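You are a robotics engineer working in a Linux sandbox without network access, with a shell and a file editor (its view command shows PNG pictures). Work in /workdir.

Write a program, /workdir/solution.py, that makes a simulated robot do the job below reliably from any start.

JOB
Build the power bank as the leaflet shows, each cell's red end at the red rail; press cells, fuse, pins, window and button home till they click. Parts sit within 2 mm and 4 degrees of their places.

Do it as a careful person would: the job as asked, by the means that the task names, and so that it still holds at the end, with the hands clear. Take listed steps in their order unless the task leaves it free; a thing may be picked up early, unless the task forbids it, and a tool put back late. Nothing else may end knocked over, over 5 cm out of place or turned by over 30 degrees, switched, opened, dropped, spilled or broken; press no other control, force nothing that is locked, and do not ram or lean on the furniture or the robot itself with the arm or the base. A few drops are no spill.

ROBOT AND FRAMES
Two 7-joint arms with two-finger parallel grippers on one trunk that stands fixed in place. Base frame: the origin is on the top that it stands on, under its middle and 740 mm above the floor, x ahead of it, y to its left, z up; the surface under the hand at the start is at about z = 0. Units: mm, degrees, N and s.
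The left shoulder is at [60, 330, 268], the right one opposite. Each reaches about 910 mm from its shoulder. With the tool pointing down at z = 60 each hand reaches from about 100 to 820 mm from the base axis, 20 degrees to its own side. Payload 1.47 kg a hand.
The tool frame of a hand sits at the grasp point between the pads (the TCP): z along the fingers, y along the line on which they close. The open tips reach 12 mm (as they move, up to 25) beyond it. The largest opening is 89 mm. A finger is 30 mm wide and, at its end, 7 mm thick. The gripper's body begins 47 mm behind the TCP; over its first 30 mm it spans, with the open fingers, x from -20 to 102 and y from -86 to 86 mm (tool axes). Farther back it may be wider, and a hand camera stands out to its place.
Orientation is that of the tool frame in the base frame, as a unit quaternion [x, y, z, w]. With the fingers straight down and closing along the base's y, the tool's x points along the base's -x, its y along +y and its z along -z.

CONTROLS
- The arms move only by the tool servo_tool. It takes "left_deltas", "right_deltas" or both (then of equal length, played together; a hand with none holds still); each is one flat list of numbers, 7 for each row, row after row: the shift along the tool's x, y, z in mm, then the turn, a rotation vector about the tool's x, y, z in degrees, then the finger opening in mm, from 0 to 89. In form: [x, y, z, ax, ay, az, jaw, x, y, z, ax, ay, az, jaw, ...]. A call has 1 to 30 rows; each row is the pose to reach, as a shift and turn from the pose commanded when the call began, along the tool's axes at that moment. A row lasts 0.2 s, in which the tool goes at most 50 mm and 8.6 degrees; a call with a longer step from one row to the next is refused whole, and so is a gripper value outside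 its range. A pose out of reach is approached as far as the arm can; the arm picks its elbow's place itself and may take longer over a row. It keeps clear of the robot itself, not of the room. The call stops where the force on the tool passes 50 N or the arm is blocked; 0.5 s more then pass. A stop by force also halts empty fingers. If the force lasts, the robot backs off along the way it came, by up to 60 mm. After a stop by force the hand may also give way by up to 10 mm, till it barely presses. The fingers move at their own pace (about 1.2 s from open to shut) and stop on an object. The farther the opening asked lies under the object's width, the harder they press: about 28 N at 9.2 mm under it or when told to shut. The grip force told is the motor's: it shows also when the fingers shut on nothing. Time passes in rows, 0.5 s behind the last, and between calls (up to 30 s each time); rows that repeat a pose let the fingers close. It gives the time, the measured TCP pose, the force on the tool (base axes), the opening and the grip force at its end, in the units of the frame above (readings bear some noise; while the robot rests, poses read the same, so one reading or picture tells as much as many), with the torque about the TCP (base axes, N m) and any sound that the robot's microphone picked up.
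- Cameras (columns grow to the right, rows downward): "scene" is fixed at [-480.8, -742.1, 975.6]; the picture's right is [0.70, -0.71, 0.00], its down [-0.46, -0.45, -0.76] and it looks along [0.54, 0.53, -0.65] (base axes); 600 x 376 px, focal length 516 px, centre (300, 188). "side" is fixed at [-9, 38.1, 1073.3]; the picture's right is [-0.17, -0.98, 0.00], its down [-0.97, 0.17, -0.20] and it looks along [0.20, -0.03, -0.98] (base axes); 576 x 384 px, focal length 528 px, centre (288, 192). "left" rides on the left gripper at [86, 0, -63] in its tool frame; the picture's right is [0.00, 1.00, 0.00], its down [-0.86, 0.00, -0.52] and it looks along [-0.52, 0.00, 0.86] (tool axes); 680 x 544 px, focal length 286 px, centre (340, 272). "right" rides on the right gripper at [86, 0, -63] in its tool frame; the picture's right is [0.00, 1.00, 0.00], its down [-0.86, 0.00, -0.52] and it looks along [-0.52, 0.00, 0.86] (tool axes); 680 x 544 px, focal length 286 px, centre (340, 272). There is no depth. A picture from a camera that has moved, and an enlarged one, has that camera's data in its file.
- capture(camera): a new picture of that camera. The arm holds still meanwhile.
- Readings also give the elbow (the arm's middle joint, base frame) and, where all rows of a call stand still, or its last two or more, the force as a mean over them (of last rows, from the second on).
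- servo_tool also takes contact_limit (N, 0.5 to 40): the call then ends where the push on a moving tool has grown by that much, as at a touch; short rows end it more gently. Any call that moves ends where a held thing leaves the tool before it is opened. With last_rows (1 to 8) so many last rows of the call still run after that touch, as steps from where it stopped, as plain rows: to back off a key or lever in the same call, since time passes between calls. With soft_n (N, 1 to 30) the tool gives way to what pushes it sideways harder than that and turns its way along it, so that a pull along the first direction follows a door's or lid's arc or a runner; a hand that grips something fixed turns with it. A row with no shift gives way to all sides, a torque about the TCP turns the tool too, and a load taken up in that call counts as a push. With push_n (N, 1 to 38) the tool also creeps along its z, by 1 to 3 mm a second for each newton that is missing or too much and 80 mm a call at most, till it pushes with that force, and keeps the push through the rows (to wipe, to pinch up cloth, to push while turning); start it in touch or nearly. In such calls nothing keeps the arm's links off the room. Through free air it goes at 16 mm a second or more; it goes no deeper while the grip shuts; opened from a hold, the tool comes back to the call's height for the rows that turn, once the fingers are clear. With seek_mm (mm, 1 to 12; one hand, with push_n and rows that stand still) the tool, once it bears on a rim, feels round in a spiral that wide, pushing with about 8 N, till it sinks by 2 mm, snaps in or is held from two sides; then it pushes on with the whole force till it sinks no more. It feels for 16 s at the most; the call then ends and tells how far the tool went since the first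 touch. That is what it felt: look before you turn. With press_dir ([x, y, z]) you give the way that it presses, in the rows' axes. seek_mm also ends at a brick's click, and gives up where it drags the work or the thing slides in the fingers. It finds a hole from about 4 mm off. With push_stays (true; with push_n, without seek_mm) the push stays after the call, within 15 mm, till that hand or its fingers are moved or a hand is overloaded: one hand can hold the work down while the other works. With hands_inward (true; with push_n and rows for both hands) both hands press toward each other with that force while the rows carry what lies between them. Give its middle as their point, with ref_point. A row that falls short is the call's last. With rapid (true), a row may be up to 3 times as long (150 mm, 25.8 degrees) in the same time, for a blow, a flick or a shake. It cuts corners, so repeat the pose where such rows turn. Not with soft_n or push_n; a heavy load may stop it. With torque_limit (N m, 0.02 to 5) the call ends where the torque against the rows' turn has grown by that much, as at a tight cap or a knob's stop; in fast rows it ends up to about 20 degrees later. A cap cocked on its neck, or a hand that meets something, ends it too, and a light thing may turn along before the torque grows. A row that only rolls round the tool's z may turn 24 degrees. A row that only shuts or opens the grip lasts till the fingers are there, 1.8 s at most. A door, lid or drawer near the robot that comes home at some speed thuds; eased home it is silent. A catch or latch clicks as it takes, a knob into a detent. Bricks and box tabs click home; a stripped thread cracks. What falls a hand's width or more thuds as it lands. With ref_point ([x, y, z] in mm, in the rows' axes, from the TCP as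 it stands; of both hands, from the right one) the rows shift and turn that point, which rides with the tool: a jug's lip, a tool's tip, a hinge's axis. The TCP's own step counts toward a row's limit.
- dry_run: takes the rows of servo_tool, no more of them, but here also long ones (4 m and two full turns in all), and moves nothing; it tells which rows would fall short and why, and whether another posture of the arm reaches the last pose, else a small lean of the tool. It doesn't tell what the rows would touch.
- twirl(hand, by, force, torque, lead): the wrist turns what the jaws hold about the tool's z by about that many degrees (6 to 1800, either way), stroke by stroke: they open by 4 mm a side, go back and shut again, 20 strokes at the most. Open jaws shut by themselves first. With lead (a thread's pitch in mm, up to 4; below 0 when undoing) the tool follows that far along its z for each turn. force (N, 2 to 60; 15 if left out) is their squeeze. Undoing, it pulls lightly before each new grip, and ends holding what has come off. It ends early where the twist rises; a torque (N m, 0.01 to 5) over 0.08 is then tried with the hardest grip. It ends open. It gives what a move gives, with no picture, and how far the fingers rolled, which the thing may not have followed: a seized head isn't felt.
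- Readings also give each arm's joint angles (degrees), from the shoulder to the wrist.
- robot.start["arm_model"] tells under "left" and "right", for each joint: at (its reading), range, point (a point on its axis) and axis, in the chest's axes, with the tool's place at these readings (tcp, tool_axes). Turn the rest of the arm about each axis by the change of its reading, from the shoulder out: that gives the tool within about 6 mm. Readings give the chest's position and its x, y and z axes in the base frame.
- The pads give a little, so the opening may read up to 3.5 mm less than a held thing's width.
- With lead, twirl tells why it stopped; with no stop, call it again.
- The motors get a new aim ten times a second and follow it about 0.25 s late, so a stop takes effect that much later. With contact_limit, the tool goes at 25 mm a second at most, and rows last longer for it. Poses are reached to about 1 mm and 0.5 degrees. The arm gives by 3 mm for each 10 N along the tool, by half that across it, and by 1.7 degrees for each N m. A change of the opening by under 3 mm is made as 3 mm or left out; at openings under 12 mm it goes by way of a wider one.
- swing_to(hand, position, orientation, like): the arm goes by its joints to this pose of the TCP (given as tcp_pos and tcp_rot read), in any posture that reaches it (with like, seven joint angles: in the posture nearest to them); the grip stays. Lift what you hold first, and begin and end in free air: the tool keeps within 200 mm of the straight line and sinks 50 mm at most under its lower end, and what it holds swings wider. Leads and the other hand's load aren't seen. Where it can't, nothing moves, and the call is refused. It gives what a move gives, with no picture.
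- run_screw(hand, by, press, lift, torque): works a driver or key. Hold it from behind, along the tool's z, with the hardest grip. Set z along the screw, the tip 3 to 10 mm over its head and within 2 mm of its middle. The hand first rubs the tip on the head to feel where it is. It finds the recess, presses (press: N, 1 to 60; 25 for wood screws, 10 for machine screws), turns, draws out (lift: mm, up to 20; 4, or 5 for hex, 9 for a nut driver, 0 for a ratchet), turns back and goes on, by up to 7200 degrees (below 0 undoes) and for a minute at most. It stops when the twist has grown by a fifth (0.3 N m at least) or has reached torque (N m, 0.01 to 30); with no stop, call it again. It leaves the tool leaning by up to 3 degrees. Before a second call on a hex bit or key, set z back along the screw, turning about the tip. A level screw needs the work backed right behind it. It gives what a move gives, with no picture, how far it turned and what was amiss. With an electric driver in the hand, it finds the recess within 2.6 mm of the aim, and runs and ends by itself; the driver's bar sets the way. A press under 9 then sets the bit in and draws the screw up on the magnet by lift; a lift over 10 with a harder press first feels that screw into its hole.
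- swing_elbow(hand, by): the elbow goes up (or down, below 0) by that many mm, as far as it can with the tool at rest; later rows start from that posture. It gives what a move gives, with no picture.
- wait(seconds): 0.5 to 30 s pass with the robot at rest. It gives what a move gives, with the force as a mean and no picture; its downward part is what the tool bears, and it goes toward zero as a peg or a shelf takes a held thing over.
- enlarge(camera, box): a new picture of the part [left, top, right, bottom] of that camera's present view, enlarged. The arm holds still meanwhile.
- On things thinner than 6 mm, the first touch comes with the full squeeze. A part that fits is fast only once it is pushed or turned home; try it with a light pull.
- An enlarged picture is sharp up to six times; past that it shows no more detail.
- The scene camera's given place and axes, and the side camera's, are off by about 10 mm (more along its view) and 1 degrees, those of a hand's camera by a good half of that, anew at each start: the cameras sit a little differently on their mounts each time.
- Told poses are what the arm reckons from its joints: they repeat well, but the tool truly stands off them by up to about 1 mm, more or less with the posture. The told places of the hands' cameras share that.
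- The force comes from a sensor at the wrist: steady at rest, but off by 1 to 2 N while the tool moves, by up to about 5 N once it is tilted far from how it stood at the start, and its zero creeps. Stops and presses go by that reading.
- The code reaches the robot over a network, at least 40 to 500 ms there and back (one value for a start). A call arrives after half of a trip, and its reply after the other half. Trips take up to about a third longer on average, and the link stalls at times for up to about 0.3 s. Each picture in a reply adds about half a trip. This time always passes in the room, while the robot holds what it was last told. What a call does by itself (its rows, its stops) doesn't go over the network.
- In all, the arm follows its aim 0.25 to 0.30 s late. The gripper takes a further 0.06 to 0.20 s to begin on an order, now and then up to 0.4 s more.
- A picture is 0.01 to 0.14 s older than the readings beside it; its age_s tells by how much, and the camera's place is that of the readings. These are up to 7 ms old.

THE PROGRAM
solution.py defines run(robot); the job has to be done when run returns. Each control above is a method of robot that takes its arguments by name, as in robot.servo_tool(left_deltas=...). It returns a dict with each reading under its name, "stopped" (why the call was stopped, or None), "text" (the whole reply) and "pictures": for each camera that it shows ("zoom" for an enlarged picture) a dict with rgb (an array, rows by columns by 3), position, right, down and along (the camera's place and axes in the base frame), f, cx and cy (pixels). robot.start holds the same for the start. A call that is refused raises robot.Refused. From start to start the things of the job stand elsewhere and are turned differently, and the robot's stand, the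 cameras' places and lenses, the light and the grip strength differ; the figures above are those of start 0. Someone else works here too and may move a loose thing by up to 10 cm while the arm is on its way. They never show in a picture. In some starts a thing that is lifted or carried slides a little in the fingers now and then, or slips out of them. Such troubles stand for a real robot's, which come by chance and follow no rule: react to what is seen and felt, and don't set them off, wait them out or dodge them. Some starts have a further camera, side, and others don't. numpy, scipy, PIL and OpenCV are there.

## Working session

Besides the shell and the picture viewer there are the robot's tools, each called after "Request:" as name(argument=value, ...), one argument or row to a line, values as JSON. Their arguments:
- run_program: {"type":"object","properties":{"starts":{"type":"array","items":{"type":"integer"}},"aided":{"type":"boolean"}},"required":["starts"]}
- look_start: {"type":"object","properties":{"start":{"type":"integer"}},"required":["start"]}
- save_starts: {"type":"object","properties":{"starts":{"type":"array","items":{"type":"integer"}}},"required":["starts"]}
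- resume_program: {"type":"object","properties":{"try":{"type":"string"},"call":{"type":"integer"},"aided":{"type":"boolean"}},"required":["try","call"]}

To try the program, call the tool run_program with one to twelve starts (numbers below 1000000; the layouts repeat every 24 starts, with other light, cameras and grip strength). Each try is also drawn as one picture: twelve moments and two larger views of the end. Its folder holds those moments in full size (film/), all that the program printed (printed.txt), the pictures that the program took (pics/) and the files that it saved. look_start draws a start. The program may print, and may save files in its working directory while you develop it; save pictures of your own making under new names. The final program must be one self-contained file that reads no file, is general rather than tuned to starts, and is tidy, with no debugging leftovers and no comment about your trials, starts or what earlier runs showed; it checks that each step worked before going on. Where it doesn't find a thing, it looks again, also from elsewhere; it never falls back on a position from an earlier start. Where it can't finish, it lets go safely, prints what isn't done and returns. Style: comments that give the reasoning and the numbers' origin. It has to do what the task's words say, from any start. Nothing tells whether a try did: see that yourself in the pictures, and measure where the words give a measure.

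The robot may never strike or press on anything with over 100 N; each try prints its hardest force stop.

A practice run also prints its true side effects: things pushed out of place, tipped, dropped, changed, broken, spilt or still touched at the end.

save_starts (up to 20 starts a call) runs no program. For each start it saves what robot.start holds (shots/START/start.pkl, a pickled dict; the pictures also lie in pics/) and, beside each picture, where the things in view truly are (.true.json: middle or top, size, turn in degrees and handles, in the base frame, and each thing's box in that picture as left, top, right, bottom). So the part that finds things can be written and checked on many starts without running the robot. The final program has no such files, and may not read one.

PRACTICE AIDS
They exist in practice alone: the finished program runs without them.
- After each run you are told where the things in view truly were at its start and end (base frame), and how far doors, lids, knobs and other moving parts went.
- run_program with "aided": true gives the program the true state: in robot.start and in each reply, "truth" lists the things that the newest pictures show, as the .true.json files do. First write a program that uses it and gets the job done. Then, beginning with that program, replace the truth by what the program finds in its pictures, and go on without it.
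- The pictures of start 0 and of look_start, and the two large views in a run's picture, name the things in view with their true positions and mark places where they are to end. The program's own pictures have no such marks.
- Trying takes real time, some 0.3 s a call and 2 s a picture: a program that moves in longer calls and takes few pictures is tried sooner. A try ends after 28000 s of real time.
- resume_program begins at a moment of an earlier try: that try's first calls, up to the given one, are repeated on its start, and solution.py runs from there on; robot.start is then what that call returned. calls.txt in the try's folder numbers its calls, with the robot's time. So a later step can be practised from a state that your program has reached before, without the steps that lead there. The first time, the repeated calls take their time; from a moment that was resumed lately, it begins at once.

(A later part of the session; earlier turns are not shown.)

```bash
cd /workdir; ls; ls dev; wc -l dev/*.py solution.py; ls runs | tail -20
```

```text
dev
dev_bak1
pics
runs
shots
solution.py
start0
truth.py
arm.py
ba.py
ba2.py
base.py
build.py
case1.pkl
col.py
drift.py
drive.py
dry.py
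dv.py
ed.py
eye.py
fake.py
find.py
fing1.pkl
found
geo.py
grip.py
job.py
joint1.pkl
kin.py
lay.py
lg.sh
lid.pkl
m2.py
m3.py
m4.py
m5.py
m6.py
m7.py
m8.py
m9.py
m_case.py
m_fing.py
m_joint.py
m_parts.py
meas.py
mk.py
mo.py
mont.py
ov.py
park.py
r1.py
r2.pkl
r3.pkl
shapes.py
sm.py
t1.py
t2.py
tf.py
tg.py
util.py
vf.py
vis.py
x1.py
x2.py
x3.py
   387 dev/arm.py
    45 dev/ba.py
    24 dev/ba2.py
    37 dev/base.py
     7 dev/build.py
    31 dev/col.py
    21 dev/drift.py
    36 dev/drive.py
    52 dev/dry.py
    51 dev/dv.py
     8 dev/ed.py
   110 dev/eye.py
    26 dev/fake.py
   244 dev/find.py
    11 dev/geo.py
   191 dev/grip.py
   634 dev/job.py
   167 dev/kin.py
    18 dev/lay.py
    22 dev/m2.py
    11 dev/m3.py
    24 dev/m4.py
     6 dev/m5.py
    37 dev/m6.py
    15 dev/m7.py
    20 dev/m8.py
    25 dev/m9.py
    24 dev/m_case.py
    42 dev/m_fing.py
    19 dev/m_joint.py
    36 dev/m_parts.py
    56 dev/meas.py
    12 dev/mk.py
     8 dev/mo.py
    12 dev/mont.py
    38 dev/ov.py
    15 dev/park.py
    13 dev/r1.py
    85 dev/shapes.py
    22 dev/sm.py
    14 dev/t1.py
    17 dev/t2.py
    23 dev/tf.py
    18 dev/tg.py
    25 dev/util.py
    13 dev/vf.py
   369 dev/vis.py
    39 dev/x1.py
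    33 dev/x2.py
    25 dev/x3.py
  2247 solution.py
  5465 total
021_start9
022_start2
022_start9
023_start2
023_start9
024_start2
024_start9
025_start2
025_start9
026_start3
026_start9
027_start20
027_start21
027_start22
027_start23
028_start13
028_start16
028_start18
028_start3
028_start6
```

```bash
cd /workdir; cat dev/kin.py dev/arm.py
```

```text
import contextlib
import functools
from collections import namedtuple

import numpy as np
import cv2
from scipy.spatial.transform import Rotation

EX, EY, EZ = np.eye(3)


def unit(v):
    v = np.asarray(v, float)
    return v / np.maximum(np.linalg.norm(v, axis=-1, keepdims=True), 1e-12)


def turn(axis, degrees):
    return Rotation.from_rotvec(unit(axis) * np.radians(degrees)).as_matrix()


def pose(R=None, p=(0, 0, 0)):
    T = np.eye(4)
    if R is not None:
        T[:3, :3] = R
    T[:3, 3] = p
    return T


def shift(x=0.0, y=0.0, z=0.0):
    return pose(None, (x, y, z))


def spin(axis, degrees):
    return pose(turn(axis, degrees))


def inv(T):
    return pose(T[:3, :3].T, -T[:3, :3].T @ T[:3, 3])


def apply(T, points):
    return np.asarray(points, float) @ T[:3, :3].T + T[:3, 3]


def around(points, margin):
    """The points, each moved by this margin to all six sides."""
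    return np.vstack([points + d for d in margin * np.vstack([np.eye(3), -np.eye(3)])])


def frame(x, z, p=(0, 0, 0)):
    """The pose with that z axis and an x axis as near to x as can be."""
    z = unit(z)
    y = unit(np.cross(z, x))
    return pose(np.column_stack([np.cross(y, z), y, z]), p)


def down(yaw=0.0, tilt=0.0):
    """Tool axes with the fingers down. At yaw 0 the camera is on the robot's side; a tilt above 0 raises it."""
    return turn(EZ, yaw) @ np.diag([-1.0, 1.0, -1.0]) @ turn(EY, tilt)


def between(A, B, share):
    """The pose that far along the straight way from A to B."""
    twist = Rotation.from_matrix(A[:3, :3].T @ B[:3, :3]).as_rotvec()
    return pose(A[:3, :3] @ Rotation.from_rotvec(twist * share).as_matrix(), A[:3, 3] + (B[:3, 3] - A[:3, 3]) * share)


def distance(A, B):
    return float(np.linalg.norm(A[:3, 3] - B[:3, 3]))


def angle_between(Ra, Rb):
    return np.degrees(np.arccos(np.clip((np.trace(Ra[:3, :3].T @ Rb[:3, :3]) - 1) / 2, -1, 1)))


class Chain:
    """One arm's kinematics from robot.start['arm_model'], for many postures at once."""

    def __init__(self, start, name):
        model = start['arm_model'][name]
        chest = np.array(start['chest position'], float)
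        self.side = 1.0 if name == 'left' else -1.0
        self.at = np.array(model['at'], float)
        self.low, self.high = np.array(model['range'], float).T
        self.points = np.array(model['point'], float) + chest
        self.axes = unit(model['axis'])
        self.tcp = np.array(model['tcp'], float) + chest
        self.tool = Rotation.from_matrix(np.array(model['tool_axes'], float).T).as_matrix()
        self.skew = np.array([np.cross(np.eye(3), a) for a in self.axes])

    def forward(self, Q):
        Q = np.atleast_2d(Q)
        angle = np.radians(Q - self.at)
        R = np.tile(np.eye(3), (len(Q), 1, 1))
        t = np.zeros((len(Q), 3))
        P, A = np.empty((2, len(Q), 7, 3))
        for i in range(7):
            P[:, i], A[:, i] = R @ self.points[i] + t, R @ self.axes[i]
            K, a = self.skew[i], angle[:, i, None, None]
            R = R @ (np.eye(3) + np.sin(a) * K + (1 - np.cos(a)) * (K @ K))
            t = P[:, i] - R @ self.points[i]
        return P, A, R @ self.tcp + t, R @ self.tool

    def pose_of(self, q):
        _, _, p, R = self.forward(q)
        return pose(R[0], p[0])

    def solve(self, T, seeds, rounds=40, margin=4.0):
        """Damped least squares from each seed; returns the postures and which of them reach T (one pose or one each)."""
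        Q = np.array(np.atleast_2d(seeds), float)
        T = np.broadcast_to(T, (len(Q), 4, 4))
        for _ in range(rounds):
            P, A, p, R = self.forward(Q)
            twist = Rotation.from_matrix(T[:, :3, :3] @ R.transpose(0, 2, 1)).as_rotvec()
            error = np.hstack([T[:, :3, 3] - p, 200 * twist])       # 200 mm weigh as much as a radian
            size = np.linalg.norm(error, axis=1)
            if size.max() < 0.3:
                break
            J = np.concatenate([np.cross(A, p[:, None] - P), 200 * A], axis=2).transpose(0, 2, 1)
            for _ in range(2):                                      # a joint at its limit is left out
                step = (J.transpose(0, 2, 1) @ np.linalg.solve(J @ J.transpose(0, 2, 1) + 60 * np.eye(6), error[..., None]))[..., 0]
                held = ((Q <= self.low + margin) & (step < 0)) | ((Q >= self.high - margin) & (step > 0))
                if not held.any():
                    break
                J = J * ~held[:, None, :]
            step = np.degrees(step)
            step *= np.minimum(1, 25 / np.maximum(np.abs(step).max(axis=1, keepdims=True), 1e-9))
            Q = np.clip(Q + step, self.low + margin, self.high - margin)
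        return Q, size < 1.0

    def spheres(self, Q, gap=89.0, load=()):
        """Centres (postures, spheres, 3) and radii of spheres that cover the arm and its load, and each one's link."""
        P, A, p, R = self.forward(Q)
        shoulder, elbow, wrist, flange = P[:, 1], P[:, 3], P[:, 4], P[:, 6]
        up = unit(P[:, 2] - shoulder)
        fore = A[:, 4] * np.sign(np.sum(A[:, 4] * (wrist - elbow), axis=1, keepdims=True))
        knee = wrist - 342.5 * fore
        s2, s4, s6 = -self.side * A[:, 1], self.side * A[:, 3], self.side * A[:, 5]
        x, y, z = R[:, :, 0], R[:, :, 1], R[:, :, 2]
        wide = 22 + gap / 2
        links = [(0, shoulder * (1, 1, 0.1), shoulder, 52, 6),
                 (1, shoulder + 50 * s2, shoulder + 100 * s2, 50, 2),
                 (1, shoulder + 100 * s2 + 45 * up, shoulder + 90 * s2 + 100 * up, 52, 2),
                 (2, shoulder + 45 * s2 + 130 * up, shoulder + 160 * up, 48, 2),
                 (2, shoulder + 210 * up, P[:, 2], 47, 3),
                 (3, elbow, elbow + 90 * s4, 45, 3),
                 (3, (elbow + knee) / 2 + 90 * s4 + 25 * fore, knee + 85 * s4 + 85 * fore, 45, 3),
                 (4, knee + 40 * s4 + 105 * fore, knee + 115 * fore, 46, 2),
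                 (4, knee + 150 * fore, knee + 190 * fore, 44, 2),
                 (5, wrist + 45 * s6 - 115 * fore, wrist + 85 * s6 - 60 * fore, 32, 2),
                 (5, wrist + 75 * s6, wrist - 10 * s6, 43, 3),
                 (6, (wrist + flange) / 2 - 50 * z, flange - 125 * z, 44, 2),
                 (6, flange - 85 * z, flange, 43, 3),
                 (7, p - 115 * z, p - 90 * z, 42, 2),
                 (7, p - 100 * z - 35 * x, p - 100 * z + 55 * x, 24, 2),
                 (7, p - 63 * z + 86 * x, p - 63 * z + 86 * x, 24, 1),
                 (7, p - 55 * z - wide * y, p - 55 * z + wide * y, 24, 3),
                 (8, p - 20 * z - (wide - 10) * y, p - 20 * z + (wide - 10) * y, 22, 2),
                 (8, p + 8 * z - (wide - 18) * y, p + 8 * z + (wide - 18) * y, 17, 2)]
        links += [(8, p + R @ centre, p + R @ centre, radius, 1) for centre, radius in load]
        centres, radii, link = [], [], []
        for k, a, b, r, n in links:
            for t in np.linspace(0, 1, n):
                centres.append(a + (b - a) * t)
                radii.append(r)
                link.append(k)
        return np.stack(centres, axis=1), np.array(radii, float), np.array(link)
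#IMPORTS
from vis import *
#END

# The room, as the arms' spheres may use it. The left forearm starts almost against the side wall.
SIDE_WALL_Y, BACK_WALL_X = 492.0, 635.0
SHELF_X, SHELF_Z = 415.0, 640.0
LEAFLET_FOOT_X, LEAFLET_LEAN, LEAFLET_TOP = 412.0, 0.55, 280.0
LEAFLET_Y = (-350.0, 240.0)
FIXTURES = [((0, 0, 0), (0, 0, 60), 52), ((-80, 0, 105), (55, 0, 105), 36), ((-10, 0, 110), (-330, 0, 900), 28),
            ((-300, -70, 900), (-300, 70, 900), 90), ((380, -570, 10), (330, -640, 10), 110)]    # mast, its head, cloth
# Parked, an arm is clear of the work, and its shoulder's bulge is turned away so that the other can reach past its foot.
PARKED = {'left': (90, 0, -92, 112, -5, 80, 0), 'right': (85, 0, -120, 108, 0, 80, 0)}
CLUTTER_TOP = 48.0                                                  # nothing on the table, the built bank too, is higher


class Failed(Exception):
    """A step that didn't work."""


class NoWay(Failed):
    """An arm can't get there."""


class Refusal(Failed):
    """The robot has refused a call, and has not moved."""


def to_segment(points, a, b):
    a, b = np.asarray(a, float), np.asarray(b, float)
    t = np.clip((points - a) @ (b - a) / max((b - a) @ (b - a), 1e-9), 0, 1)
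    return np.linalg.norm(points - a - t[..., None] * (b - a), axis=-1)


class Arm:
    """One arm: what it reads, where it has room, and how it gets there."""

    def __init__(self, rig, name):
        self.rig, self.name = rig, name
        self.chain = Chain(rig.robot.start, name)
        self.other = None
        self.jaw = 89.0
        self.load = []                                              # spheres round what the hand holds, in the tool frame
        self.aim = self.T                                           # the pose last commanded
        self.parked = False
        self.refused = []                                           # the swings that the robot would not make on this trip
        self.random = np.random.default_rng(1)
        self.learn()

    def read(self, what):
        return np.array(self.rig.reply[f'{self.name}_{what}'], float)

    @property
    def T(self):
        return pose(Rotation.from_quat(self.read('tcp_rot')).as_matrix(), self.read('tcp_pos'))

    @property
    def q(self):
        return self.read('joint angles')

    @property
    def gap(self):
        return float(self.read('finger_gap'))

    def clearance(self, Q, floor=None, other=None, near=False, jaw=None):
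        """The least room in mm that each posture leaves. The hand counts against the table only if a floor height is
        given, and not against the other hand if near. other: the other arm's posture, or False to leave it out.
        jaw: the opening, if not the present one."""
        C, r, link = self.chain.spheres(Q, self.jaw if jaw is None else jaw, self.load)
        x, y, z = C[..., 0], C[..., 1], C[..., 2]
        hand = link >= 7
        leaflet = np.maximum.reduce([(LEAFLET_FOOT_X + LEAFLET_LEAN * z - x) / np.hypot(1, LEAFLET_LEAN),
                                     z - LEAFLET_TOP, LEAFLET_Y[0] - y, y - LEAFLET_Y[1]])
        shelf = np.hypot(np.maximum(SHELF_X - x, 0), np.maximum(SHELF_Z - z, 0))
        table = np.where(hand, 1e3 if floor is None else z - floor + 15, z - 35)
        if floor is None:
            leaflet = np.where(link == 8, 1e3, leaflet + 15 * hand)
        room = [SIDE_WALL_Y - y, BACK_WALL_X - x, leaflet, shelf, table]
        room += [to_segment(C, a, b) - radius for a, b, radius in FIXTURES]
        least = (np.minimum.reduce(room) - r)[:, link > 0].min(axis=1)
        i, j = np.nonzero((link[:, None] - link >= 3) & (link != 5) | (link[:, None] >= 7) & (link == 5))
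        least = np.minimum(least, (np.linalg.norm(C[:, i] - C[:, j], axis=2) - r[i] - r[j]).min(axis=1))
        if other is not False:
            D, s, their = self.other.chain.spheres(self.other.q if other is None else other, self.other.jaw, self.other.load)
            apart = np.sqrt(np.maximum((C ** 2).sum(2)[..., None] + (D[0] ** 2).sum(1) - 2 * C @ D[0].T, 0)) - r[:, None] - s
            if near:
                apart[:, (link[:, None] >= 7) & (their >= 7) & ((link[:, None] == 8) | (their == 8))] = 1e3
            least = np.minimum(least, apart.min(axis=(1, 2)))
        return least

    def strain(self, Q, **how):
        """What speaks against each posture: little room, a joint near its end, a stretched elbow, a straight wrist."""
        room = self.clearance(Q, **how)
        slack = np.minimum(Q - self.chain.low, self.chain.high - Q).min(axis=1)
        cost = 3 * np.maximum(40 - room, 0) + 3 * np.maximum(20 - slack, 0) + 2 * np.maximum(35 - Q[:, 3], 0)
        return np.where((room > 8) & (Q[:, 5] > 0), cost + 1.5 * np.maximum(20 - Q[:, 5], 0), np.inf)

    def learn(self, n=5000):
        """Gather postures with room all round, with the tool over the table and pointing down or up to 60 degrees off."""
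        draw = self.random.uniform
        z = unit(np.column_stack([draw(-1.2, 1.2, (n, 2)) * draw(0, 1, (n, 1)) ** 0.5, -np.ones(n)]))
        T = np.array([frame(x, z, p) for x, z, p in zip(draw(-1, 1, (n, 3)), z, draw((60, -480, 20), (470, 470, 330), (n, 3)))])
        seeds = draw((-90, -70, -120, 50, -170, 0, -90), (140, 80, 120, 170, 170, 140, 90), (n, 7))
        Q, _ = self.chain.solve(T, seeds, rounds=25, margin=10)
        self.known = Q[(np.concatenate([self.clearance(part, other=False) for part in np.array_split(Q, 10)]) > 10) & (Q[:, 5] > 0)]
        self.known[:, 6] = 0

    def seeds(self, poses, n):
        """For each pose n known postures that come near it, with the last joint rolled to suit."""
        _, A, p, R = self.chain.forward(self.known)
        off = np.linalg.norm(poses[:, None, :3, 3] - p, axis=2) + 200 * np.linalg.norm(poses[:, None, :3, 2] - R[:, :, 2], axis=2)
        near = np.argsort(off * self.random.uniform(1, 1.8, off.shape), axis=1)[:, :n]
        x = np.einsum('knij,ki->knj', R[near], poses[:, :3, 0])
        Q = self.known[near]
        Q[..., 6] = np.degrees(np.arctan2(x[..., 1], x[..., 0])) * np.sign(A[0, 6] @ R[0, :, 2])
        return Q.reshape(-1, 7)

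    def postures(self, options, tries=16, start=None, **how):
        """For several runs of poses: the postures at a run's first pose from which the tool can be servoed through the
        rest, best first, as (costs, which run, postures). start: the posture that the arm comes from."""
        options = np.asarray(options)
        start = self.q if start is None else start
        run = np.repeat(np.arange(len(options)), tries)
        seeds = self.seeds(options[:, -1], tries)
        seeds[::tries] = start
        Q, ok = self.chain.solve(options[run, -1], seeds, rounds=25, margin=7)
        Q, run, cost = Q[ok], run[ok], np.zeros(ok.sum())
        for k in reversed(range(options.shape[1])):
            if len(Q):
                before = Q
                Q, ok = self.chain.solve(options[run, k], Q, rounds=15)
                cost = np.maximum(cost, self.strain(Q, **how))
                ok &= (np.abs(Q - before).max(axis=1) < 45) & np.isfinite(cost)
                Q, run, cost = Q[ok], run[ok], cost[ok]
        cost = cost + np.abs(Q - start) @ (1, 1, 0.7, 1, 0.6, 0.6, 0.25) / 6
        order = np.argsort(cost)
        return cost[order], run[order], Q[order]

    def swingable(self, Q):
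        """Whether swing_to will keep to each posture: it looks for another where the hand is high, a joint is near its
        end, the wrist is nearly straight, or the upper arm leans far out or far back under an open elbow."""
        Q = np.atleast_2d(Q)
        slack = np.minimum(Q - self.chain.low, self.chain.high - Q).min(axis=1)
        return ((self.chain.forward(Q)[2][:, 2] < 390) & (slack > 15) & (Q[:, 5] > 25) & (np.abs(Q[:, 1]) < 90)
                & (Q[:, 1] > np.minimum(-55, 89 - Q[:, 3])))

    def strays(self, q):
        """The posture and those that swing_to may take for it: it moves the elbow's circle by up to 8 degrees."""
        P, A, p, _ = self.chain.forward(q)
        idle = np.linalg.svd(np.hstack([np.cross(A[0], p - P[0]), 200 * A[0]]).T)[2][-1]
        return q + np.outer((0, -8, 8), idle / np.abs(idle).max())

    def free(self, a, b, floor=CLUTTER_TOP + 8):
        """Whether a swing from a to b has room. A start that is tighter than asked may be left, but not made tighter."""
        t = np.linspace(0, np.abs(b - a).max(), int(np.abs(b - a).max() / 4) + 2)
        for end, need in zip(self.strays(b), (14, 5, 5)):
            room = self.clearance(np.linspace(a, end, len(t)), floor)
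            if (room < np.minimum(need, room[0] - 2 + 0.1 * t)).any():
                return False
        return self.stations(a, b) is not None

    def stations(self, a, b):
        """Where to halt on the joint-straight way from a to b so that the tool stays near a straight line in between,
        as swing_to asks; None if a halt would fall on a posture that it doesn't keep to."""
        Q = np.linspace(a, b, 25)
        p, fit_to_halt, at, halts = self.chain.forward(Q)[2], self.swingable(Q), 0, []
        while at < 24:
            at = next((k for k in range(24, at, -1) if fit_to_halt[k] and to_segment(p[at:k + 1], p[at], p[k]).max() < 150
                       and p[at:k + 1, 2].min() > min(p[at, 2], p[k, 2]) - 30
                       and all(np.abs(Q[[at, k]] - ends).max() > 0.3 * np.ptp(ends, axis=0).max() for ends in self.refused)), None)
            if at is None:
                return None
            halts.append(Q[at])
        return halts

    def route(self, goal):
        """Postures to go through, joint-straight, from here to the goal: two trees of random steps grown till they meet."""
        start = self.q
        if self.free(start, goal):
            return [goal]
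        trees = [[(start, None)], [(goal, None)]]
        for k in range(900):
            grown, facing = trees[k % 2], trees[1 - k % 2]
            aim = start + (goal - start) * self.random.random() + self.random.normal(0, 8 + k / 8, 7)
            i = int(np.argmin([np.linalg.norm(q - aim) for q, _ in grown]))
            q = grown[i][0] + (aim - grown[i][0]) * min(1, 60 / np.linalg.norm(aim - grown[i][0]))
            if not self.swingable(q)[0] or self.clearance(q, CLUTTER_TOP + 8)[0] < 14 or not self.free(grown[i][0], q):
                continue
            grown.append((q, i))
            j = int(np.argmin([np.linalg.norm(p - q) for p, _ in facing]))
            if not self.free(*(q, facing[j][0])[::1 if k % 2 == 0 else -1]):
                continue
            halves = []
            for tree, i in zip(trees, (len(grown) - 1, j) if k % 2 == 0 else (j, len(grown) - 1)):
                halves.append([])
                while i is not None:
                    halves[-1].append(tree[i][0])
                    i = tree[i][1]
            path, short = halves[0][::-1] + halves[1], []
            while len(path) > 1:
                i = next((i for i in range(len(path) - 1, 1, -1) if self.free(path[0], path[i])), 1)
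                path = path[i:]
                short.append(path[0])
            return short
        return None

    def swing(self, q):
        """Swing to q; whether the arm got to that very posture."""
        aim = self.chain.pose_of(q)
        self.parked = False
        q0 = self.q  #DEV
        try:
            reply = self.rig.call('swing_to', hand=self.name, position=aim[:3, 3].tolist(),
                                  orientation=Rotation.from_matrix(aim[:3, :3]).as_quat().tolist(), like=q.tolist())
        except Refusal:
            print('SWING REFUSED', self.name, q0.round(1).tolist(), q.round(1).tolist(), self.other.q.tolist(), self.jaw, self.other.jaw)  #DEV
            self.refused.append(np.array([self.q, q]))
            return False
        self.aim = self.T
        SWINGS.append((self.name, q0, q, self.q, self.other.q, self.jaw, self.other.jaw))  #DEV
        if np.abs(self.q - q).max() > 8: print('SWING OFF', self.name, np.round(q), self.q - np.round(q))  #DEV
        if reply['stopped']:
            raise Failed(f"the {self.name} arm was stopped: {reply['stopped']}")
        return np.abs(self.q - q).max() < 10

    def servo(self, poses, jaw=None, bearing=False, **options):
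        """Go through these poses. Rows count from the pose last commanded, which is never told: it is reckoned from the
        readings, which scatter round it by 0.3 mm, unless the hand is bearing on something."""
        if jaw is not None:
            self.jaw = float(np.clip(jaw, 0, 89))
        back, rows = inv(self.aim), []
        for T in poses:
            step = back @ T
            rows += [*step[:3, 3], *Rotation.from_matrix(step[:3, :3]).as_rotvec(degrees=True), self.jaw]
        self.parked = self.parked and distance(poses[-1], self.aim) < 1
        reply = self.rig.call('servo_tool', **{self.name + '_deltas': [float(v) for v in rows]}, **options)
        astray = reply['stopped'] or not bearing and (distance(poses[-1], self.T) > 1.2 or angle_between(poses[-1], self.T) > 0.7)
        self.aim = between(poses[-1], self.T, 1 if astray else 0 if bearing else 0.3)
        return reply

    def steps(self, A, B, step):
        n = int(np.clip(np.ceil(max(distance(A, B) / step, angle_between(A, B) / 7)), 1, 30))
        return [between(A, B, k / n) for k in range(1, n + 1)]

    def line(self, T, jaw=None, step=25.0, **options):
        return self.servo(self.steps(self.aim, T, step), jaw, **options)

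    def set_jaw(self, jaw):
        return self.servo([self.aim], jaw, bearing=True)

    def open_wide(self):
        """Open the fingers as far as there is room for them: they hide least from the camera then."""
        need = min(5, self.clearance(self.q)[0] - 1)
        jaw = next((jaw for jaw in (89, 65, 45) if self.clearance(self.q, jaw=jaw)[0] > need), 0)
        if jaw > self.jaw:
            self.set_jaw(jaw)

    def foresee(self, poses, q=None):
        """The postures that servoing through these poses leads to, as far as it gets, and whether it gets through.
        The servo moves the joints as little as it can."""
        Q, A = ([self.q], self.aim) if q is None else ([q], self.chain.pose_of(q))
        for B in poses:
            for T in self.steps(A, B, 30):
                q, ok = self.chain.solve(T, Q[-1], rounds=8)
                if not ok[0] or np.abs(q[0] - Q[-1]).max() > 20:
                    return np.array(Q), False
                Q.append(q[0])
            A = B
        return np.array(Q), True

    def ease(self, q):
        """A posture fit for swinging that the servo links with q by a straight line, or None."""
        T = self.chain.pose_of(q)
        T = T @ spin(EZ, np.clip(q[6], -150, 150) - q[6])
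        for spot, lean in (((330, 150, 200), 0), ((450, 70, 270), 0), ((400, 250, 220), 0), ((260, 60, 200), 0), ((330, 150, 200), 1)):
            axes = T if lean else frame(T[:3, 0] - 0.5 * T[:3, 2] * np.sign(T[2, 0]), -EZ)
            way, _ = self.foresee([pose(axes[:3, :3], np.multiply(spot, (1, self.chain.side, 1)))], q)
            room = self.clearance(way)
            for k in np.nonzero(self.swingable(way) & (np.minimum.accumulate(room) > min(8, room[0] - 2)))[0]:
                if (self.clearance(self.strays(way[k]), CLUTTER_TOP + 8) > (16, 8, 8)).all():
                    return way[k]
        return None

    def lowest(self, T):
        """The height of the lowest point of the fingers and their load, with the tool at T."""
        spheres = [((x, y * (self.jaw / 2 + 7), tip_reach(self.jaw)), 0) for x in (-16, 16) for y in (-1, 1)] + self.load
        return min(apply(T, centre)[2] - radius for centre, radius in spheres)

    def glide(self, poses, limit=np.inf, **how):
        """Servo straight to the first of these poses, if all the way through the rest stays under that strain."""
        way, through = self.foresee(poses)
        strain, room = self.strain(way, **how), self.clearance(way, **how)
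        tight = strain >= limit + 30
        leaving = np.logical_and.accumulate(tight & (room > min(room[0] - 3, 8)))          # a tight start may be left
        if not through or strain[-1] >= limit or (tight & ~leaving).any():
            return False
        if distance(self.aim, poses[0]) > 0.5 or angle_between(self.aim, poses[0]) > 0.3:
            if self.line(poses[0], step=30)['stopped']:
                raise Failed(f"the {self.name} arm was stopped on its way: {self.rig.reply['stopped']}")
        return True

    def swing_near(self, q):
        """Swing to q, or to a posture near it from which the servo can go on. False if there is no way."""
        goal, out = self.ease(q), self.ease(self.q)
        if goal is None:
            return False
        if out is not None and not self.free(self.q, goal):
            self.glide([self.chain.pose_of(out)])
        self.refused = []
        for _ in range(6):                                          # after a refusal or another posture: plan anew from there
            path = self.route(goal)
            if path is None:
                return False
            halts = [halt for a, b in zip([self.q, *path], path) for halt in self.stations(a, b) or [b]]
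            if all(self.swing(halt) for halt in halts) or distance(self.T, self.chain.pose_of(goal)) < 10 and not self.refused:
                return True
        return False

    def travel(self, poses, **how):
        """Bring the tool to the first of these poses, in a posture from which it can be servoed through the rest: in a
        straight line where that leaves room, else by the joints."""
        self.rise()
        if self.glide(poses, 25, **how):
            return
        _, _, Q = self.postures([poses], tries=40, **how)
        if len(Q) and self.glide(poses, self.strain(Q[:1], **how)[0] + 25, **how):
            return
        tried = []
        for q in Q:
            if len(tried) < 5 and all(np.abs(q - p).max() > 12 for p in tried):
                tried.append(q)
                if self.swing_near(q) and self.glide(poses, **how):
                    return
        if not self.glide(poses, **how):
            print('NOWAY', self.name, len(Q), len(tried), poses[0][:3, 3], poses[-1][:3, 3])  #DEV
            raise NoWay(f'there is no way for the {self.name} arm')

    def travel_any(self, runs, **how):
        """Travel to the first of these runs that there is a way to; returns its number."""
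        for k, poses in enumerate(runs):
            with contextlib.suppress(NoWay):
                self.travel(poses, **how)
                return k
        raise NoWay(f'there is no way for the {self.name} arm')

    def rise(self, height=CLUTTER_TOP + 12):
        """Lift the hand straight up till it is above everything on the table."""
        missing = height - self.lowest(self.aim)
        if missing > 1:
            self.line(shift(z=missing) @ self.aim)

    def park(self):
        if not self.parked:
            self.rise()
            goal = np.r_[PARKED[self.name][:6], np.clip(self.q[6], -140, 140)]
            if not self.swing_near(goal):
                self.travel([self.chain.pose_of(goal)])
                self.swing_near(goal)
            if np.abs(self.q - goal).max() > 8: print('PARK OFF', self.name, self.q - goal)  #DEV
            self.parked = True


def tip_reach(gap):
    """How far the finger tips reach beyond the TCP: they ride on 55 mm links, and reach 12 mm when wide open."""
    return np.sqrt(55.0 ** 2 - (gap / 2 - 9.035) ** 2) - 30.04


class Rig:
    """The robot with its two arms and its latest readings."""

    def __init__(self, robot, kind=Arm):
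        self.robot, self.reply, self.clicks = robot, robot.start, 0
        self.left, self.right = self.arms = kind(self, 'left'), kind(self, 'right')
        self.left.other, self.right.other = self.right, self.left

    def call(self, control, **arguments):
        self.calls = getattr(self, 'calls', 0) + 1  #DEV
        try:
            reply = getattr(self.robot, control)(**arguments)
        except self.robot.Refused as refusal:
            raise Refusal(f'{control} was refused: {refusal}') from None
        self.clicks += sum(line.startswith('heard') and ('snap' in line or 'click' in line) for line in reply['text'].splitlines())
        if 'heard' in reply['text'] or reply['stopped'] and 'as was asked' not in reply['stopped']: print('   !!', self.calls, control, [l for l in reply['text'].splitlines() if l.startswith('heard')], reply['stopped'])  #DEV
        self.truth = reply.get('truth')  #DEV
        if 'left_tcp_pos' in reply:
            self.reply = reply
        return reply
```

```bash
cd /workdir; cat dev/job.py | head -330
```

```text
#IMPORTS
from grip import *
#END

ORDER = ['board', 'torch', 'fuse'] + 6 * ['cell'] + 2 * ['pad'] + ['lid'] + 4 * ['pin'] + ['window', 'button']      # the leaflet's
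HAND_OVER, PUT_DOWN = 15.0, 50.0                                    # what these detours cost, beside the grasps' costs
PEEK = 14.0                                                         # so much wider the fingers stand till the camera has seen the part
GOOD = 0.6                                                          # the merit of a part that is plainly at the pose tried
NUDGES = [(0, 0), (0, 0), (0.7, 0), (-0.7, 0), (0, 0.7), (0, -0.7), (1.2, 0), (-1.2, 0)]     # mm beside a home, for one try after another
# The sides that a part may turn up when it is put down, if not just its top; from the slanted ones it keels over.
RESTS = {'pin': [(1, 0, 0), (-1, 0, 0), (1.2, 0, 1), (-1.2, 0, 1)], 'button': [(1, 0, 0), (-1, 0, 0), (1.2, 0, 1), (-1.2, 0, 1)],
         'cell': [(1, 0, 0), (-1, 0, 0)], 'fuse': [(0, 1, 0), (0, -1, 0), (0, 1.2, 1), (0, -1.2, 1)]}

# A grasp on a lying part, the tool's pose for it, and its pose at the part's home if it goes straight there.
Plan = namedtuple('Plan', 'cost hand width local tool end')


class Slid(Failed):
    """The part has moved in the fingers, so that the plan for it is void."""


def holds(hand, width):
    """Whether the fingers stand as they do on a grip of that width; the pads may give a little."""
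    return width - 2.5 < hand.gap < width + 1.2


def cramped(T):
    """By how many mm the homes of a case at T are nearer to the mast's bar or an arm's foot than an upright hand allows."""
    spots = apply(inv(T), [(55, 0, 0), (60, 330, 0), (60, -330, 0)])[:, :2]
    return ((112, 125, 125) - np.linalg.norm(np.maximum(np.abs(spots) - CORNERS[-1], 0), axis=1)).max()


class Job(Bench):
    """Builds the power bank."""

    def __init__(self, robot):
        super().__init__(robot)
        self.seats = {}                                             # the parts that are in, and their poses in the case
        self.tried_case = np.eye(4)                                 # where the case was at the last attempt to move it
        self.width = 0.0                                            # of the grip on the part that is held
        self.homeward = {}                                          # for each hand, its ways to set in the part that is next
        self.lay = UP                                               # the side that this part had up when it was taken
        self.put_downs = 0                                          # how often it has been put down

    # ---- planning

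    def obstacles(self, part):
        """All that the fingers must keep clear of. The leaflet's foot stands at x = 400 or farther, but behind the part."""
        foot = max(400.0, apply(part.T, part.points)[:, 0].max() + 2)
        leaflet = Solid([(x, y, z) for y in LEAFLET_Y for x, z in ((foot, 0), (foot + 90 * LEAFLET_LEAN, 90), (foot + 90, 0))])
        return self.known(part) + ARM_FEET + [([leaflet], np.eye(4))]

    def walls(self, part):
        """What stands in the way of a part that lies down: the obstacles without the trays' floors."""
        return [(solids[solids in (PARTS_TRAY, LID_TRAY):], T) for solids, T in self.obstacles(part)]

    def efforts(self, hand, runs, **how):
        """How hard it is for the hand to go through each of these runs of poses; inf where it can't."""
        best = np.full(len(runs), np.inf)
        for first in range(0, len(runs), 40):
            cost, run, _ = hand.postures(runs[first:first + 40], tries=12, **{'other': np.array(PARKED[hand.other.name]), **how})
            np.minimum.at(best, first + run, 0.1 * cost)
        return best

    def in_reach(self, hand, ways):
        """The ways that this hand can go, with its effort added to their costs."""
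        found = []
        for width in {w.grasps.width for w in ways}:
            these = sorted((w for w in ways if w.grasps.width == width), key=lambda w: w.costs.min())[:120]
            tools, picking = [w.tools[w.costs.argmin()] for w in these], these[0].home is None
            runs = [run_to(T) if picking else [shift(z=50) @ T, T] for T in tools]
            efforts = self.efforts(hand, runs, jaw=opening(width) + PEEK * picking)
            found += [w._replace(costs=w.costs + effort) for w, effort in zip(these, efforts) if np.isfinite(effort)]
        return found

    def endings(self, part, choice, hands):
        """For each of these hands, the ways to set the part into the case by these grasps. Any corner will do for a
        pin; cells and pads go in one beside the other."""
        taken = [seat for other, seat in self.seats.items() if other.name == part.name]
        homes = [home for home in FITTINGS[part.name].homes if all(distance(home, seat) > 1 for seat in taken)]
        ways = placings(part, choice, self.case.T, homes[:4 if part.name == 'pin' else 1], self.known(part) + ARM_FEET)
        return {hand: self.in_reach(hand, ways) for hand in hands}

    def takings(self, part, giver, grasps):
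        """The grasps by which the other hand can take the part over from these and set it in, with each pair's cost."""
        return [(end.grasps, HAND_OVER + end.costs + end.grasps.costs + sharing(grasps, end.grasps))
                for end in self.homeward[giver.other] if gives(part, grasps) and upright(end.grasps)]

    def plans(self, part, detour):
        """The plans for taking up the part where it lies, the best first. detour: the cost of putting it down again."""
        useful = [grasps for grasps in all_grasps(part) if np.isfinite(detour) or gives(part, grasps)
                  or any(end.grasps is grasps for ends in self.homeward.values() for end in ends)]
        picks, plans = pickings(part, useful, self.obstacles(part)), []
        for hand in self.rig.arms:
            for pick in self.in_reach(hand, picks):
                onward = [(detour, None)] + [(end.costs, end) for end in self.homeward[hand] if end.grasps is pick.grasps]
                onward += [(costs.min(axis=1), None) for _, costs in self.takings(part, hand, pick.grasps)]
                costs, end = min(((pick.costs + costs, end) for costs, end in onward), key=lambda option: option[0].min())
                k = costs.argmin()
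                if np.isfinite(costs[k]):
                    plans.append(Plan(costs[k], hand, pick.grasps.width, pick.grasps.local[k], pick.tools[k], end and end.tools[k]))
        return sorted(plans, key=lambda plan: plan.cost)

    def outlook(self, part, T):
        """What it would cost to bring the part home if it lay at T."""
        before = part.hand, part.local
        part.put(T)
        plans = self.plans(part, np.inf)
        part.hand, part.local = before
        return plans[0].cost if plans else 3 * PUT_DOWN

    def set_out(self, part, plans):
        """Bring a hand over the part by the best plan that there is a way for. A posture from which the part can be
        carried home in a straight line comes first: that is low and gentle, and a swing is neither."""
        options = []
        for plan in plans[:10]:
            run = run_to(plan.tool)
            options.append((plan.cost + 4, plan, run))
            if plan.end is not None:
                run = run + [between(run[0], shift(z=50) @ plan.end, share) for share in np.linspace(0, 1, 8)]
                if np.isfinite(self.efforts(plan.hand, [run], jaw=opening(plan.width) + PEEK)[0]):
                    options.append((plan.cost, plan, run))
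        options.sort(key=lambda option: option[0])
        print('plan', [(round(float(c), 1), p.hand.name, round(float(p.width), 1), len(r)) for c, p, r in options[:5]], 'picks', len(plans), {h.name: len(e) for h, e in self.homeward.items()})  #DEV
        for _, plan, run in options[:8]:
            with contextlib.suppress(NoWay):
                plan.hand.other.park()
                plan.hand.rise()
                plan.hand.set_jaw(opening(plan.width) + PEEK)
                plan.hand.travel(run)
                return plan
        raise NoWay(f'no hand can get at the {part.name}')

    # ---- taking and letting go

    def note(self, what, hand):  #DEV
        brief(self.rig.reply, hand.name, f'{what} #{self.rig.calls}')  #DEV

    def close_on(self, part, hand, width, local):
        """Shut the hand on the part, which it then holds about as planned: the pads centre it and square it up."""
        truly = inv(hand.T) @ part.T
        hand.set_jaw(max(width - 3, 0) if part.name == 'pad' else 0)
        self.note('closed', hand)  #DEV
        if not holds(hand, width):
            hand.set_jaw(opening(width))
            raise Failed(f'the {hand.name} hand missed the {part.name}')
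        off = apply(truly, part.middle * (0, 0, 1)) - apply(local, part.middle * (0, 0, 1))
        part.hand, part.local, self.width = hand, shift(off[0], 0, off[2]) @ local, width
        hand.load = spheres_round(part)

    def let_go(self, part):
        hand = part.hand
        part.put(part.T)
        hand.load = []
        hand.set_jaw(opening(self.width))
        self.note('let go', hand)  #DEV
        hand.rise()

    def approach(self, hand, T, short=1.5, step=8.0):
        """Go to T, ready to stop at a touch; whether it got to within so many mm."""
        hand.line(T, step=step, contact_limit=5)
        self.note(f'approach {(inv(T) @ hand.T)[:3, 3]}', hand)  #DEV
        return distance(hand.T, T) < short

    def hover(self, part, hand):
        """Place the part once more from the posture in which the hand will meet it: the arm's errors differ with that."""
        pic, known = hand.picture(around(apply(part.T, part.points), 8)), self.known(part)
        prior = stiffness((0.8, 0.8, 0.4), np.array((0.5, 0.5, 1.5)) / (1 + part.radius / 50))
        merit, T = part.judge(part.T, [pic], prior, known, (2.5, 1.5, 0.8, 0.5))
        print('hover', part.name, round(merit, 2), offset_of(T, part.T) * (1, 1, 1, 57, 57, 57), 'lean', np.degrees(np.arccos(min(1, -hand.T[2, 2]))).round(), pic.name[:4])  #DEV
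        if merit < SURE:
            raise Failed(f'the {part.name} is not under the hand')
        part.put(T)

    def take(self, part, plans):
        """Close a hand on a lying part by one of these plans."""
        TAG[0] = 'pick_' + part.name  #DEV
        _, hand, width, local, tool, end = self.set_out(part, plans)
        print('grasp', hand.name, width, local[:3, 3], local[:3, 2])  #DEV
        part.put(tool @ local)                                      # a round part is turned about its axis to suit the grasp
        self.hover(part, hand)
        # A grasp that isn't the last may be as deep as the fingers get, which counts for much on a thin part.
        (high, tool), deeper = run_to(part.T @ inv(local)), 1.2 if end is None else 0
        hand.line(high @ shift(z=3), jaw=opening(width))
        if not (self.approach(hand, tool @ shift(z=-9)) and self.approach(hand, tool @ shift(z=deeper), 1.5 + deeper, step=3)):
            hand.line(high)
            raise Failed(f'the fingers met something at the {part.name}')
        self.close_on(part, hand, width, local)

    def pick(self, part, plans):
        self.take(part, plans)
        self.lay, hand = part.T[2, :3], part.hand
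        hand.line(shift(z=15) @ hand.aim, step=6)
        hand.rise()

    def drag(self, part):
        """Draw a part that no grasp gets at into the open, with the shut finger tips resting on it."""
        TAG[0] = 'drag_' + part.name  #DEV
        things, walls, skin = self.obstacles(part), self.walls(part), apply(part.T, part.skin)
        top = apply(part.T, part.solids[0].middle) + 50 * EZ
        top[2] -= depth_to([(part.solids, part.T)], top, -EZ[None])[0]
        tools = touching(top)
        tools = tools[np.isfinite(crowding(shift(z=-1) @ tools, 0, things))]
        moves = []
        for angle in range(0, 360, 20):
            steps = np.arange(0, 45, 4)[:, None] * turn(EZ, angle)[:, 0]
            room = gaps(skin + steps[:, None] + 0.7 * EZ, walls, 40).min(axis=0)
            free = np.logical_and.accumulate(room > min(room[0], 0.5) - 0.5)
            moves += [(room[k] - 0.1 * k, steps[k]) for k in np.nonzero(free)[0][3::2]]
        options = []
        for _, move in sorted(moves, key=lambda m: -m[0])[:12 if len(tools) else 0]:
            costs = sum(crowding(shift(*move * share - EZ) @ tools, 0, things) for share in np.linspace(0, 1, 5)) / 5 + 10 * (1 + tools[:, 2, 2])
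            best = [k for k in np.argsort(costs)[:40] if np.isfinite(costs[k])]
            runs = [[shift(z=50) @ tools[k], tools[k], shift(*move) @ tools[k]] for k in best]
            after = self.outlook(part, shift(*move) @ part.T) + self.random.uniform(0, 10 * part.tries)
            for hand in self.rig.arms:
                options += [(costs[k] + effort + after, hand, run) for k, run, effort in zip(best, runs, self.efforts(hand, runs, jaw=30))]
        options = sorted((option for option in options if np.isfinite(option[0])), key=lambda option: option[0])
        if not options:
            raise NoWay(f'no hand can get at the {part.name}')
        hand = options[0][1]
        runs = [run for _, other, run in options if other is hand][:4]
        hand.other.park()
        hand.rise()
        hand.set_jaw(30)
        high, tool, end = runs[hand.travel_any(runs)]
        print('drag', part.name, hand.name, round(options[0][0]), (end - tool)[:3, 3], tool[:3, 2], tool[:3, 0])  #DEV
        before = part.place
        self.hover(part, hand)
        tool, move = shift(*part.place - before) @ tool, (end - tool)[:3, 3]
        hand.line(shift(z=10) @ tool, jaw=0)
        self.bear_down(hand, shift(z=-3) @ tool, 0)
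        hand.line(shift(*move - 1.2 * EZ) @ hand.aim, step=4, contact_limit=12)            # 1.2 mm of give press with 4 N
        self.note('dragged', hand)  #DEV
        part.put(shift(*(hand.T - tool)[:2, 3]) @ part.T)
        hand.line(shift(z=10) @ hand.aim, step=5)
        self.survey()

    def check_hold(self, part, pic):
        """Set right where the part is in the fingers. It may have slid along the pads or turned between them."""
        hand, tool = part.hand, part.hand.T
        if not holds(hand, self.width):
            raise Failed(f'the {part.name} has slipped out')

        def judged(T, mm, degrees):
            return part.judge(T, [pic], stiffness((mm, 0.1, mm), (0.4, degrees, 0.4), tool), (), (1.5, 1, 0.6, 0.5))

        told_truth(self, part, TAG[0])  #DEV
        merit, T = judged(part.T, 0.4, 1)
        pivot = tool @ shift(z=tip_reach(self.width) - 5)
        poses = [pivot @ spin(EY, a) @ inv(pivot) @ part.T for a in np.linspace(-1, 1, 13) * min(30, 900 / part.radius)]
        slides = lattice(10, 1) @ tool[:3, [0, 2, 1]].T
        other, slid = max((judged(T, 1.5, 4) for _, T in match(part.solids, poses, [pic], slides, 0.8)[:4]), key=lambda f: f[0])
        print('hold', part.name, round(merit, 2), (offset_of(inv(tool) @ T, part.local) * (1, 1, 1, 57, 57, 57))[::2 if 0 else 1][[0, 2, 4]], 'or', round(other, 2), (offset_of(inv(tool) @ slid, part.local) * (1, 1, 1, 57, 57, 57))[[0, 2, 4]], 'gap', hand.gap, pic.name[:4])  #DEV
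        if other > merit + 0.25:
            part.put(slid, hand)
            hand.load = spheres_round(part)
            raise Slid(f'the {part.name} has slid in the fingers')
        part.put(T, hand)

    # ---- from hand to hand

    def meetings(self, part, taker):
        """Poses of the part in the air at which its holder and the other hand could both have it."""
        side, ahead = part.hand.chain.side, part.local[2, :3]                              # ahead: the giver's z on the part
        half = np.degrees(np.arccos(np.clip(-ahead[2], -1, 1))) / 2
        across, middle = unit(ahead + EZ), unit(ahead - EZ) if half < 80 else EX
        pair = np.column_stack([np.cross(across, middle), across, middle])
        pitches = (0, -20, 20) if half < 80 else range(0, 360, 45)
        return [pose(turn(EZ, yaw) @ turn(EY, pitch) @ np.diag([side, -side, -1]) @ pair.T, (x, y, z))
                for x, y, z in ((300, 0, 110), (330, 0, 190)) for yaw in (0, -25, 25) for pitch in pitches]

    def hand_over(self, part, width, local):
        giver, taker = part.hand, part.hand.other
        TAG[0] = 'give_' + part.name  #DEV
        taker.park()
        taker.set_jaw(opening(width) + PEEK)
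        poses = self.meetings(part, taker)
        efforts = self.efforts(giver, [[T @ inv(part.local)] for T in poses], floor=CLUTTER_TOP)
        efforts += self.efforts(taker, [[T @ inv(local) @ shift(z=-back) for back in (60, 0)] for T in poses], floor=CLUTTER_TOP, other=False)
        if np.isinf(efforts.min()):
            raise NoWay('the hands cannot meet')
        giver.travel([poses[efforts.argmin()] @ inv(part.local)])
        self.check_hold(part, giver.picture(around(apply(part.T, part.points), 12)))
        taker.travel([part.T @ inv(local) @ shift(z=-back) for back in (60, 25, 0)], near=True)
        # The giver's fingers are large and well known: they show the taker's camera how the two arms' reckonings differ.
        tips = [s.placed(inv(part.local)) for s in fingers(round(giver.gap, 1))]
        T, pics = part.T, []
        for back in (60, 22):
            taker.line(T @ inv(local) @ shift(z=-back))
            pics.append(taker.picture(around(apply(T, part.points), 22)))
            pics[-1].screens.pop()
            if len(pics) == 1:
                T = match(part.solids + tips, [T], pics, lattice(8, 1.6) @ pics[0].T[:3, :3].T, 1.5)[0][1]
            T, share = fit(part.solids + tips, T, pics, stiffness(1.5, 0.5), middle=part.T)
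            print('meet', round(share, 2), offset_of(T, part.T) * (1, 1, 1, 57, 57, 57))  #DEV
        seen, share = fit(part.solids, T, pics, stiffness(0.5, 1), (1.2, 0.8, 0.5), [(tips, T)])
        print('meet part', round(share, 2), offset_of(seen, T) * (1, 1, 1, 57, 57, 57))  #DEV
        if share < 0.25:
            taker.line(taker.aim @ shift(z=-50))
            raise Failed(f'the {part.name} is not seen in the other hand')
        taker.set_jaw(opening(width))
        before = part.local, self.width
        try:
            if not self.approach(taker, seen @ inv(local), 2, step=5):
                raise Failed('the hands met too early')
            part.put(seen)
            self.close_on(part, taker, width, local)
        except Failed:
            part.hand, (part.local, self.width) = giver, before
            taker.line(taker.aim @ shift(z=-60))
            raise
        giver.load = []
        giver.set_jaw(before[1] + 16)
        giver.line(giver.aim @ shift(z=-70))
        self.note('given', taker)  #DEV

    def clearings(self, part):
        """The three spots, on the table or in a tray, that have the most room round them and are handy for both arms."""
        spots = lattice(400, 10) + (290, 0, 0)
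        spots = spots[np.abs(spots[:, 0] - 290) < 95]
        spots[:, 2] = [self.level_at(spot) for spot in spots]
        merit = gaps(spots[:, None] + EZ, self.walls(part), part.radius + 35).min(axis=0) - 0.06 * np.linalg.norm(spots - (300, 0, 0), axis=1)
        found = []
        for _ in range(3):
            found.append(spots[merit.argmax()])
            merit[np.linalg.norm(spots - found[-1], axis=1) < 70] = -np.inf
        return found

    def put_down(self, part):
```

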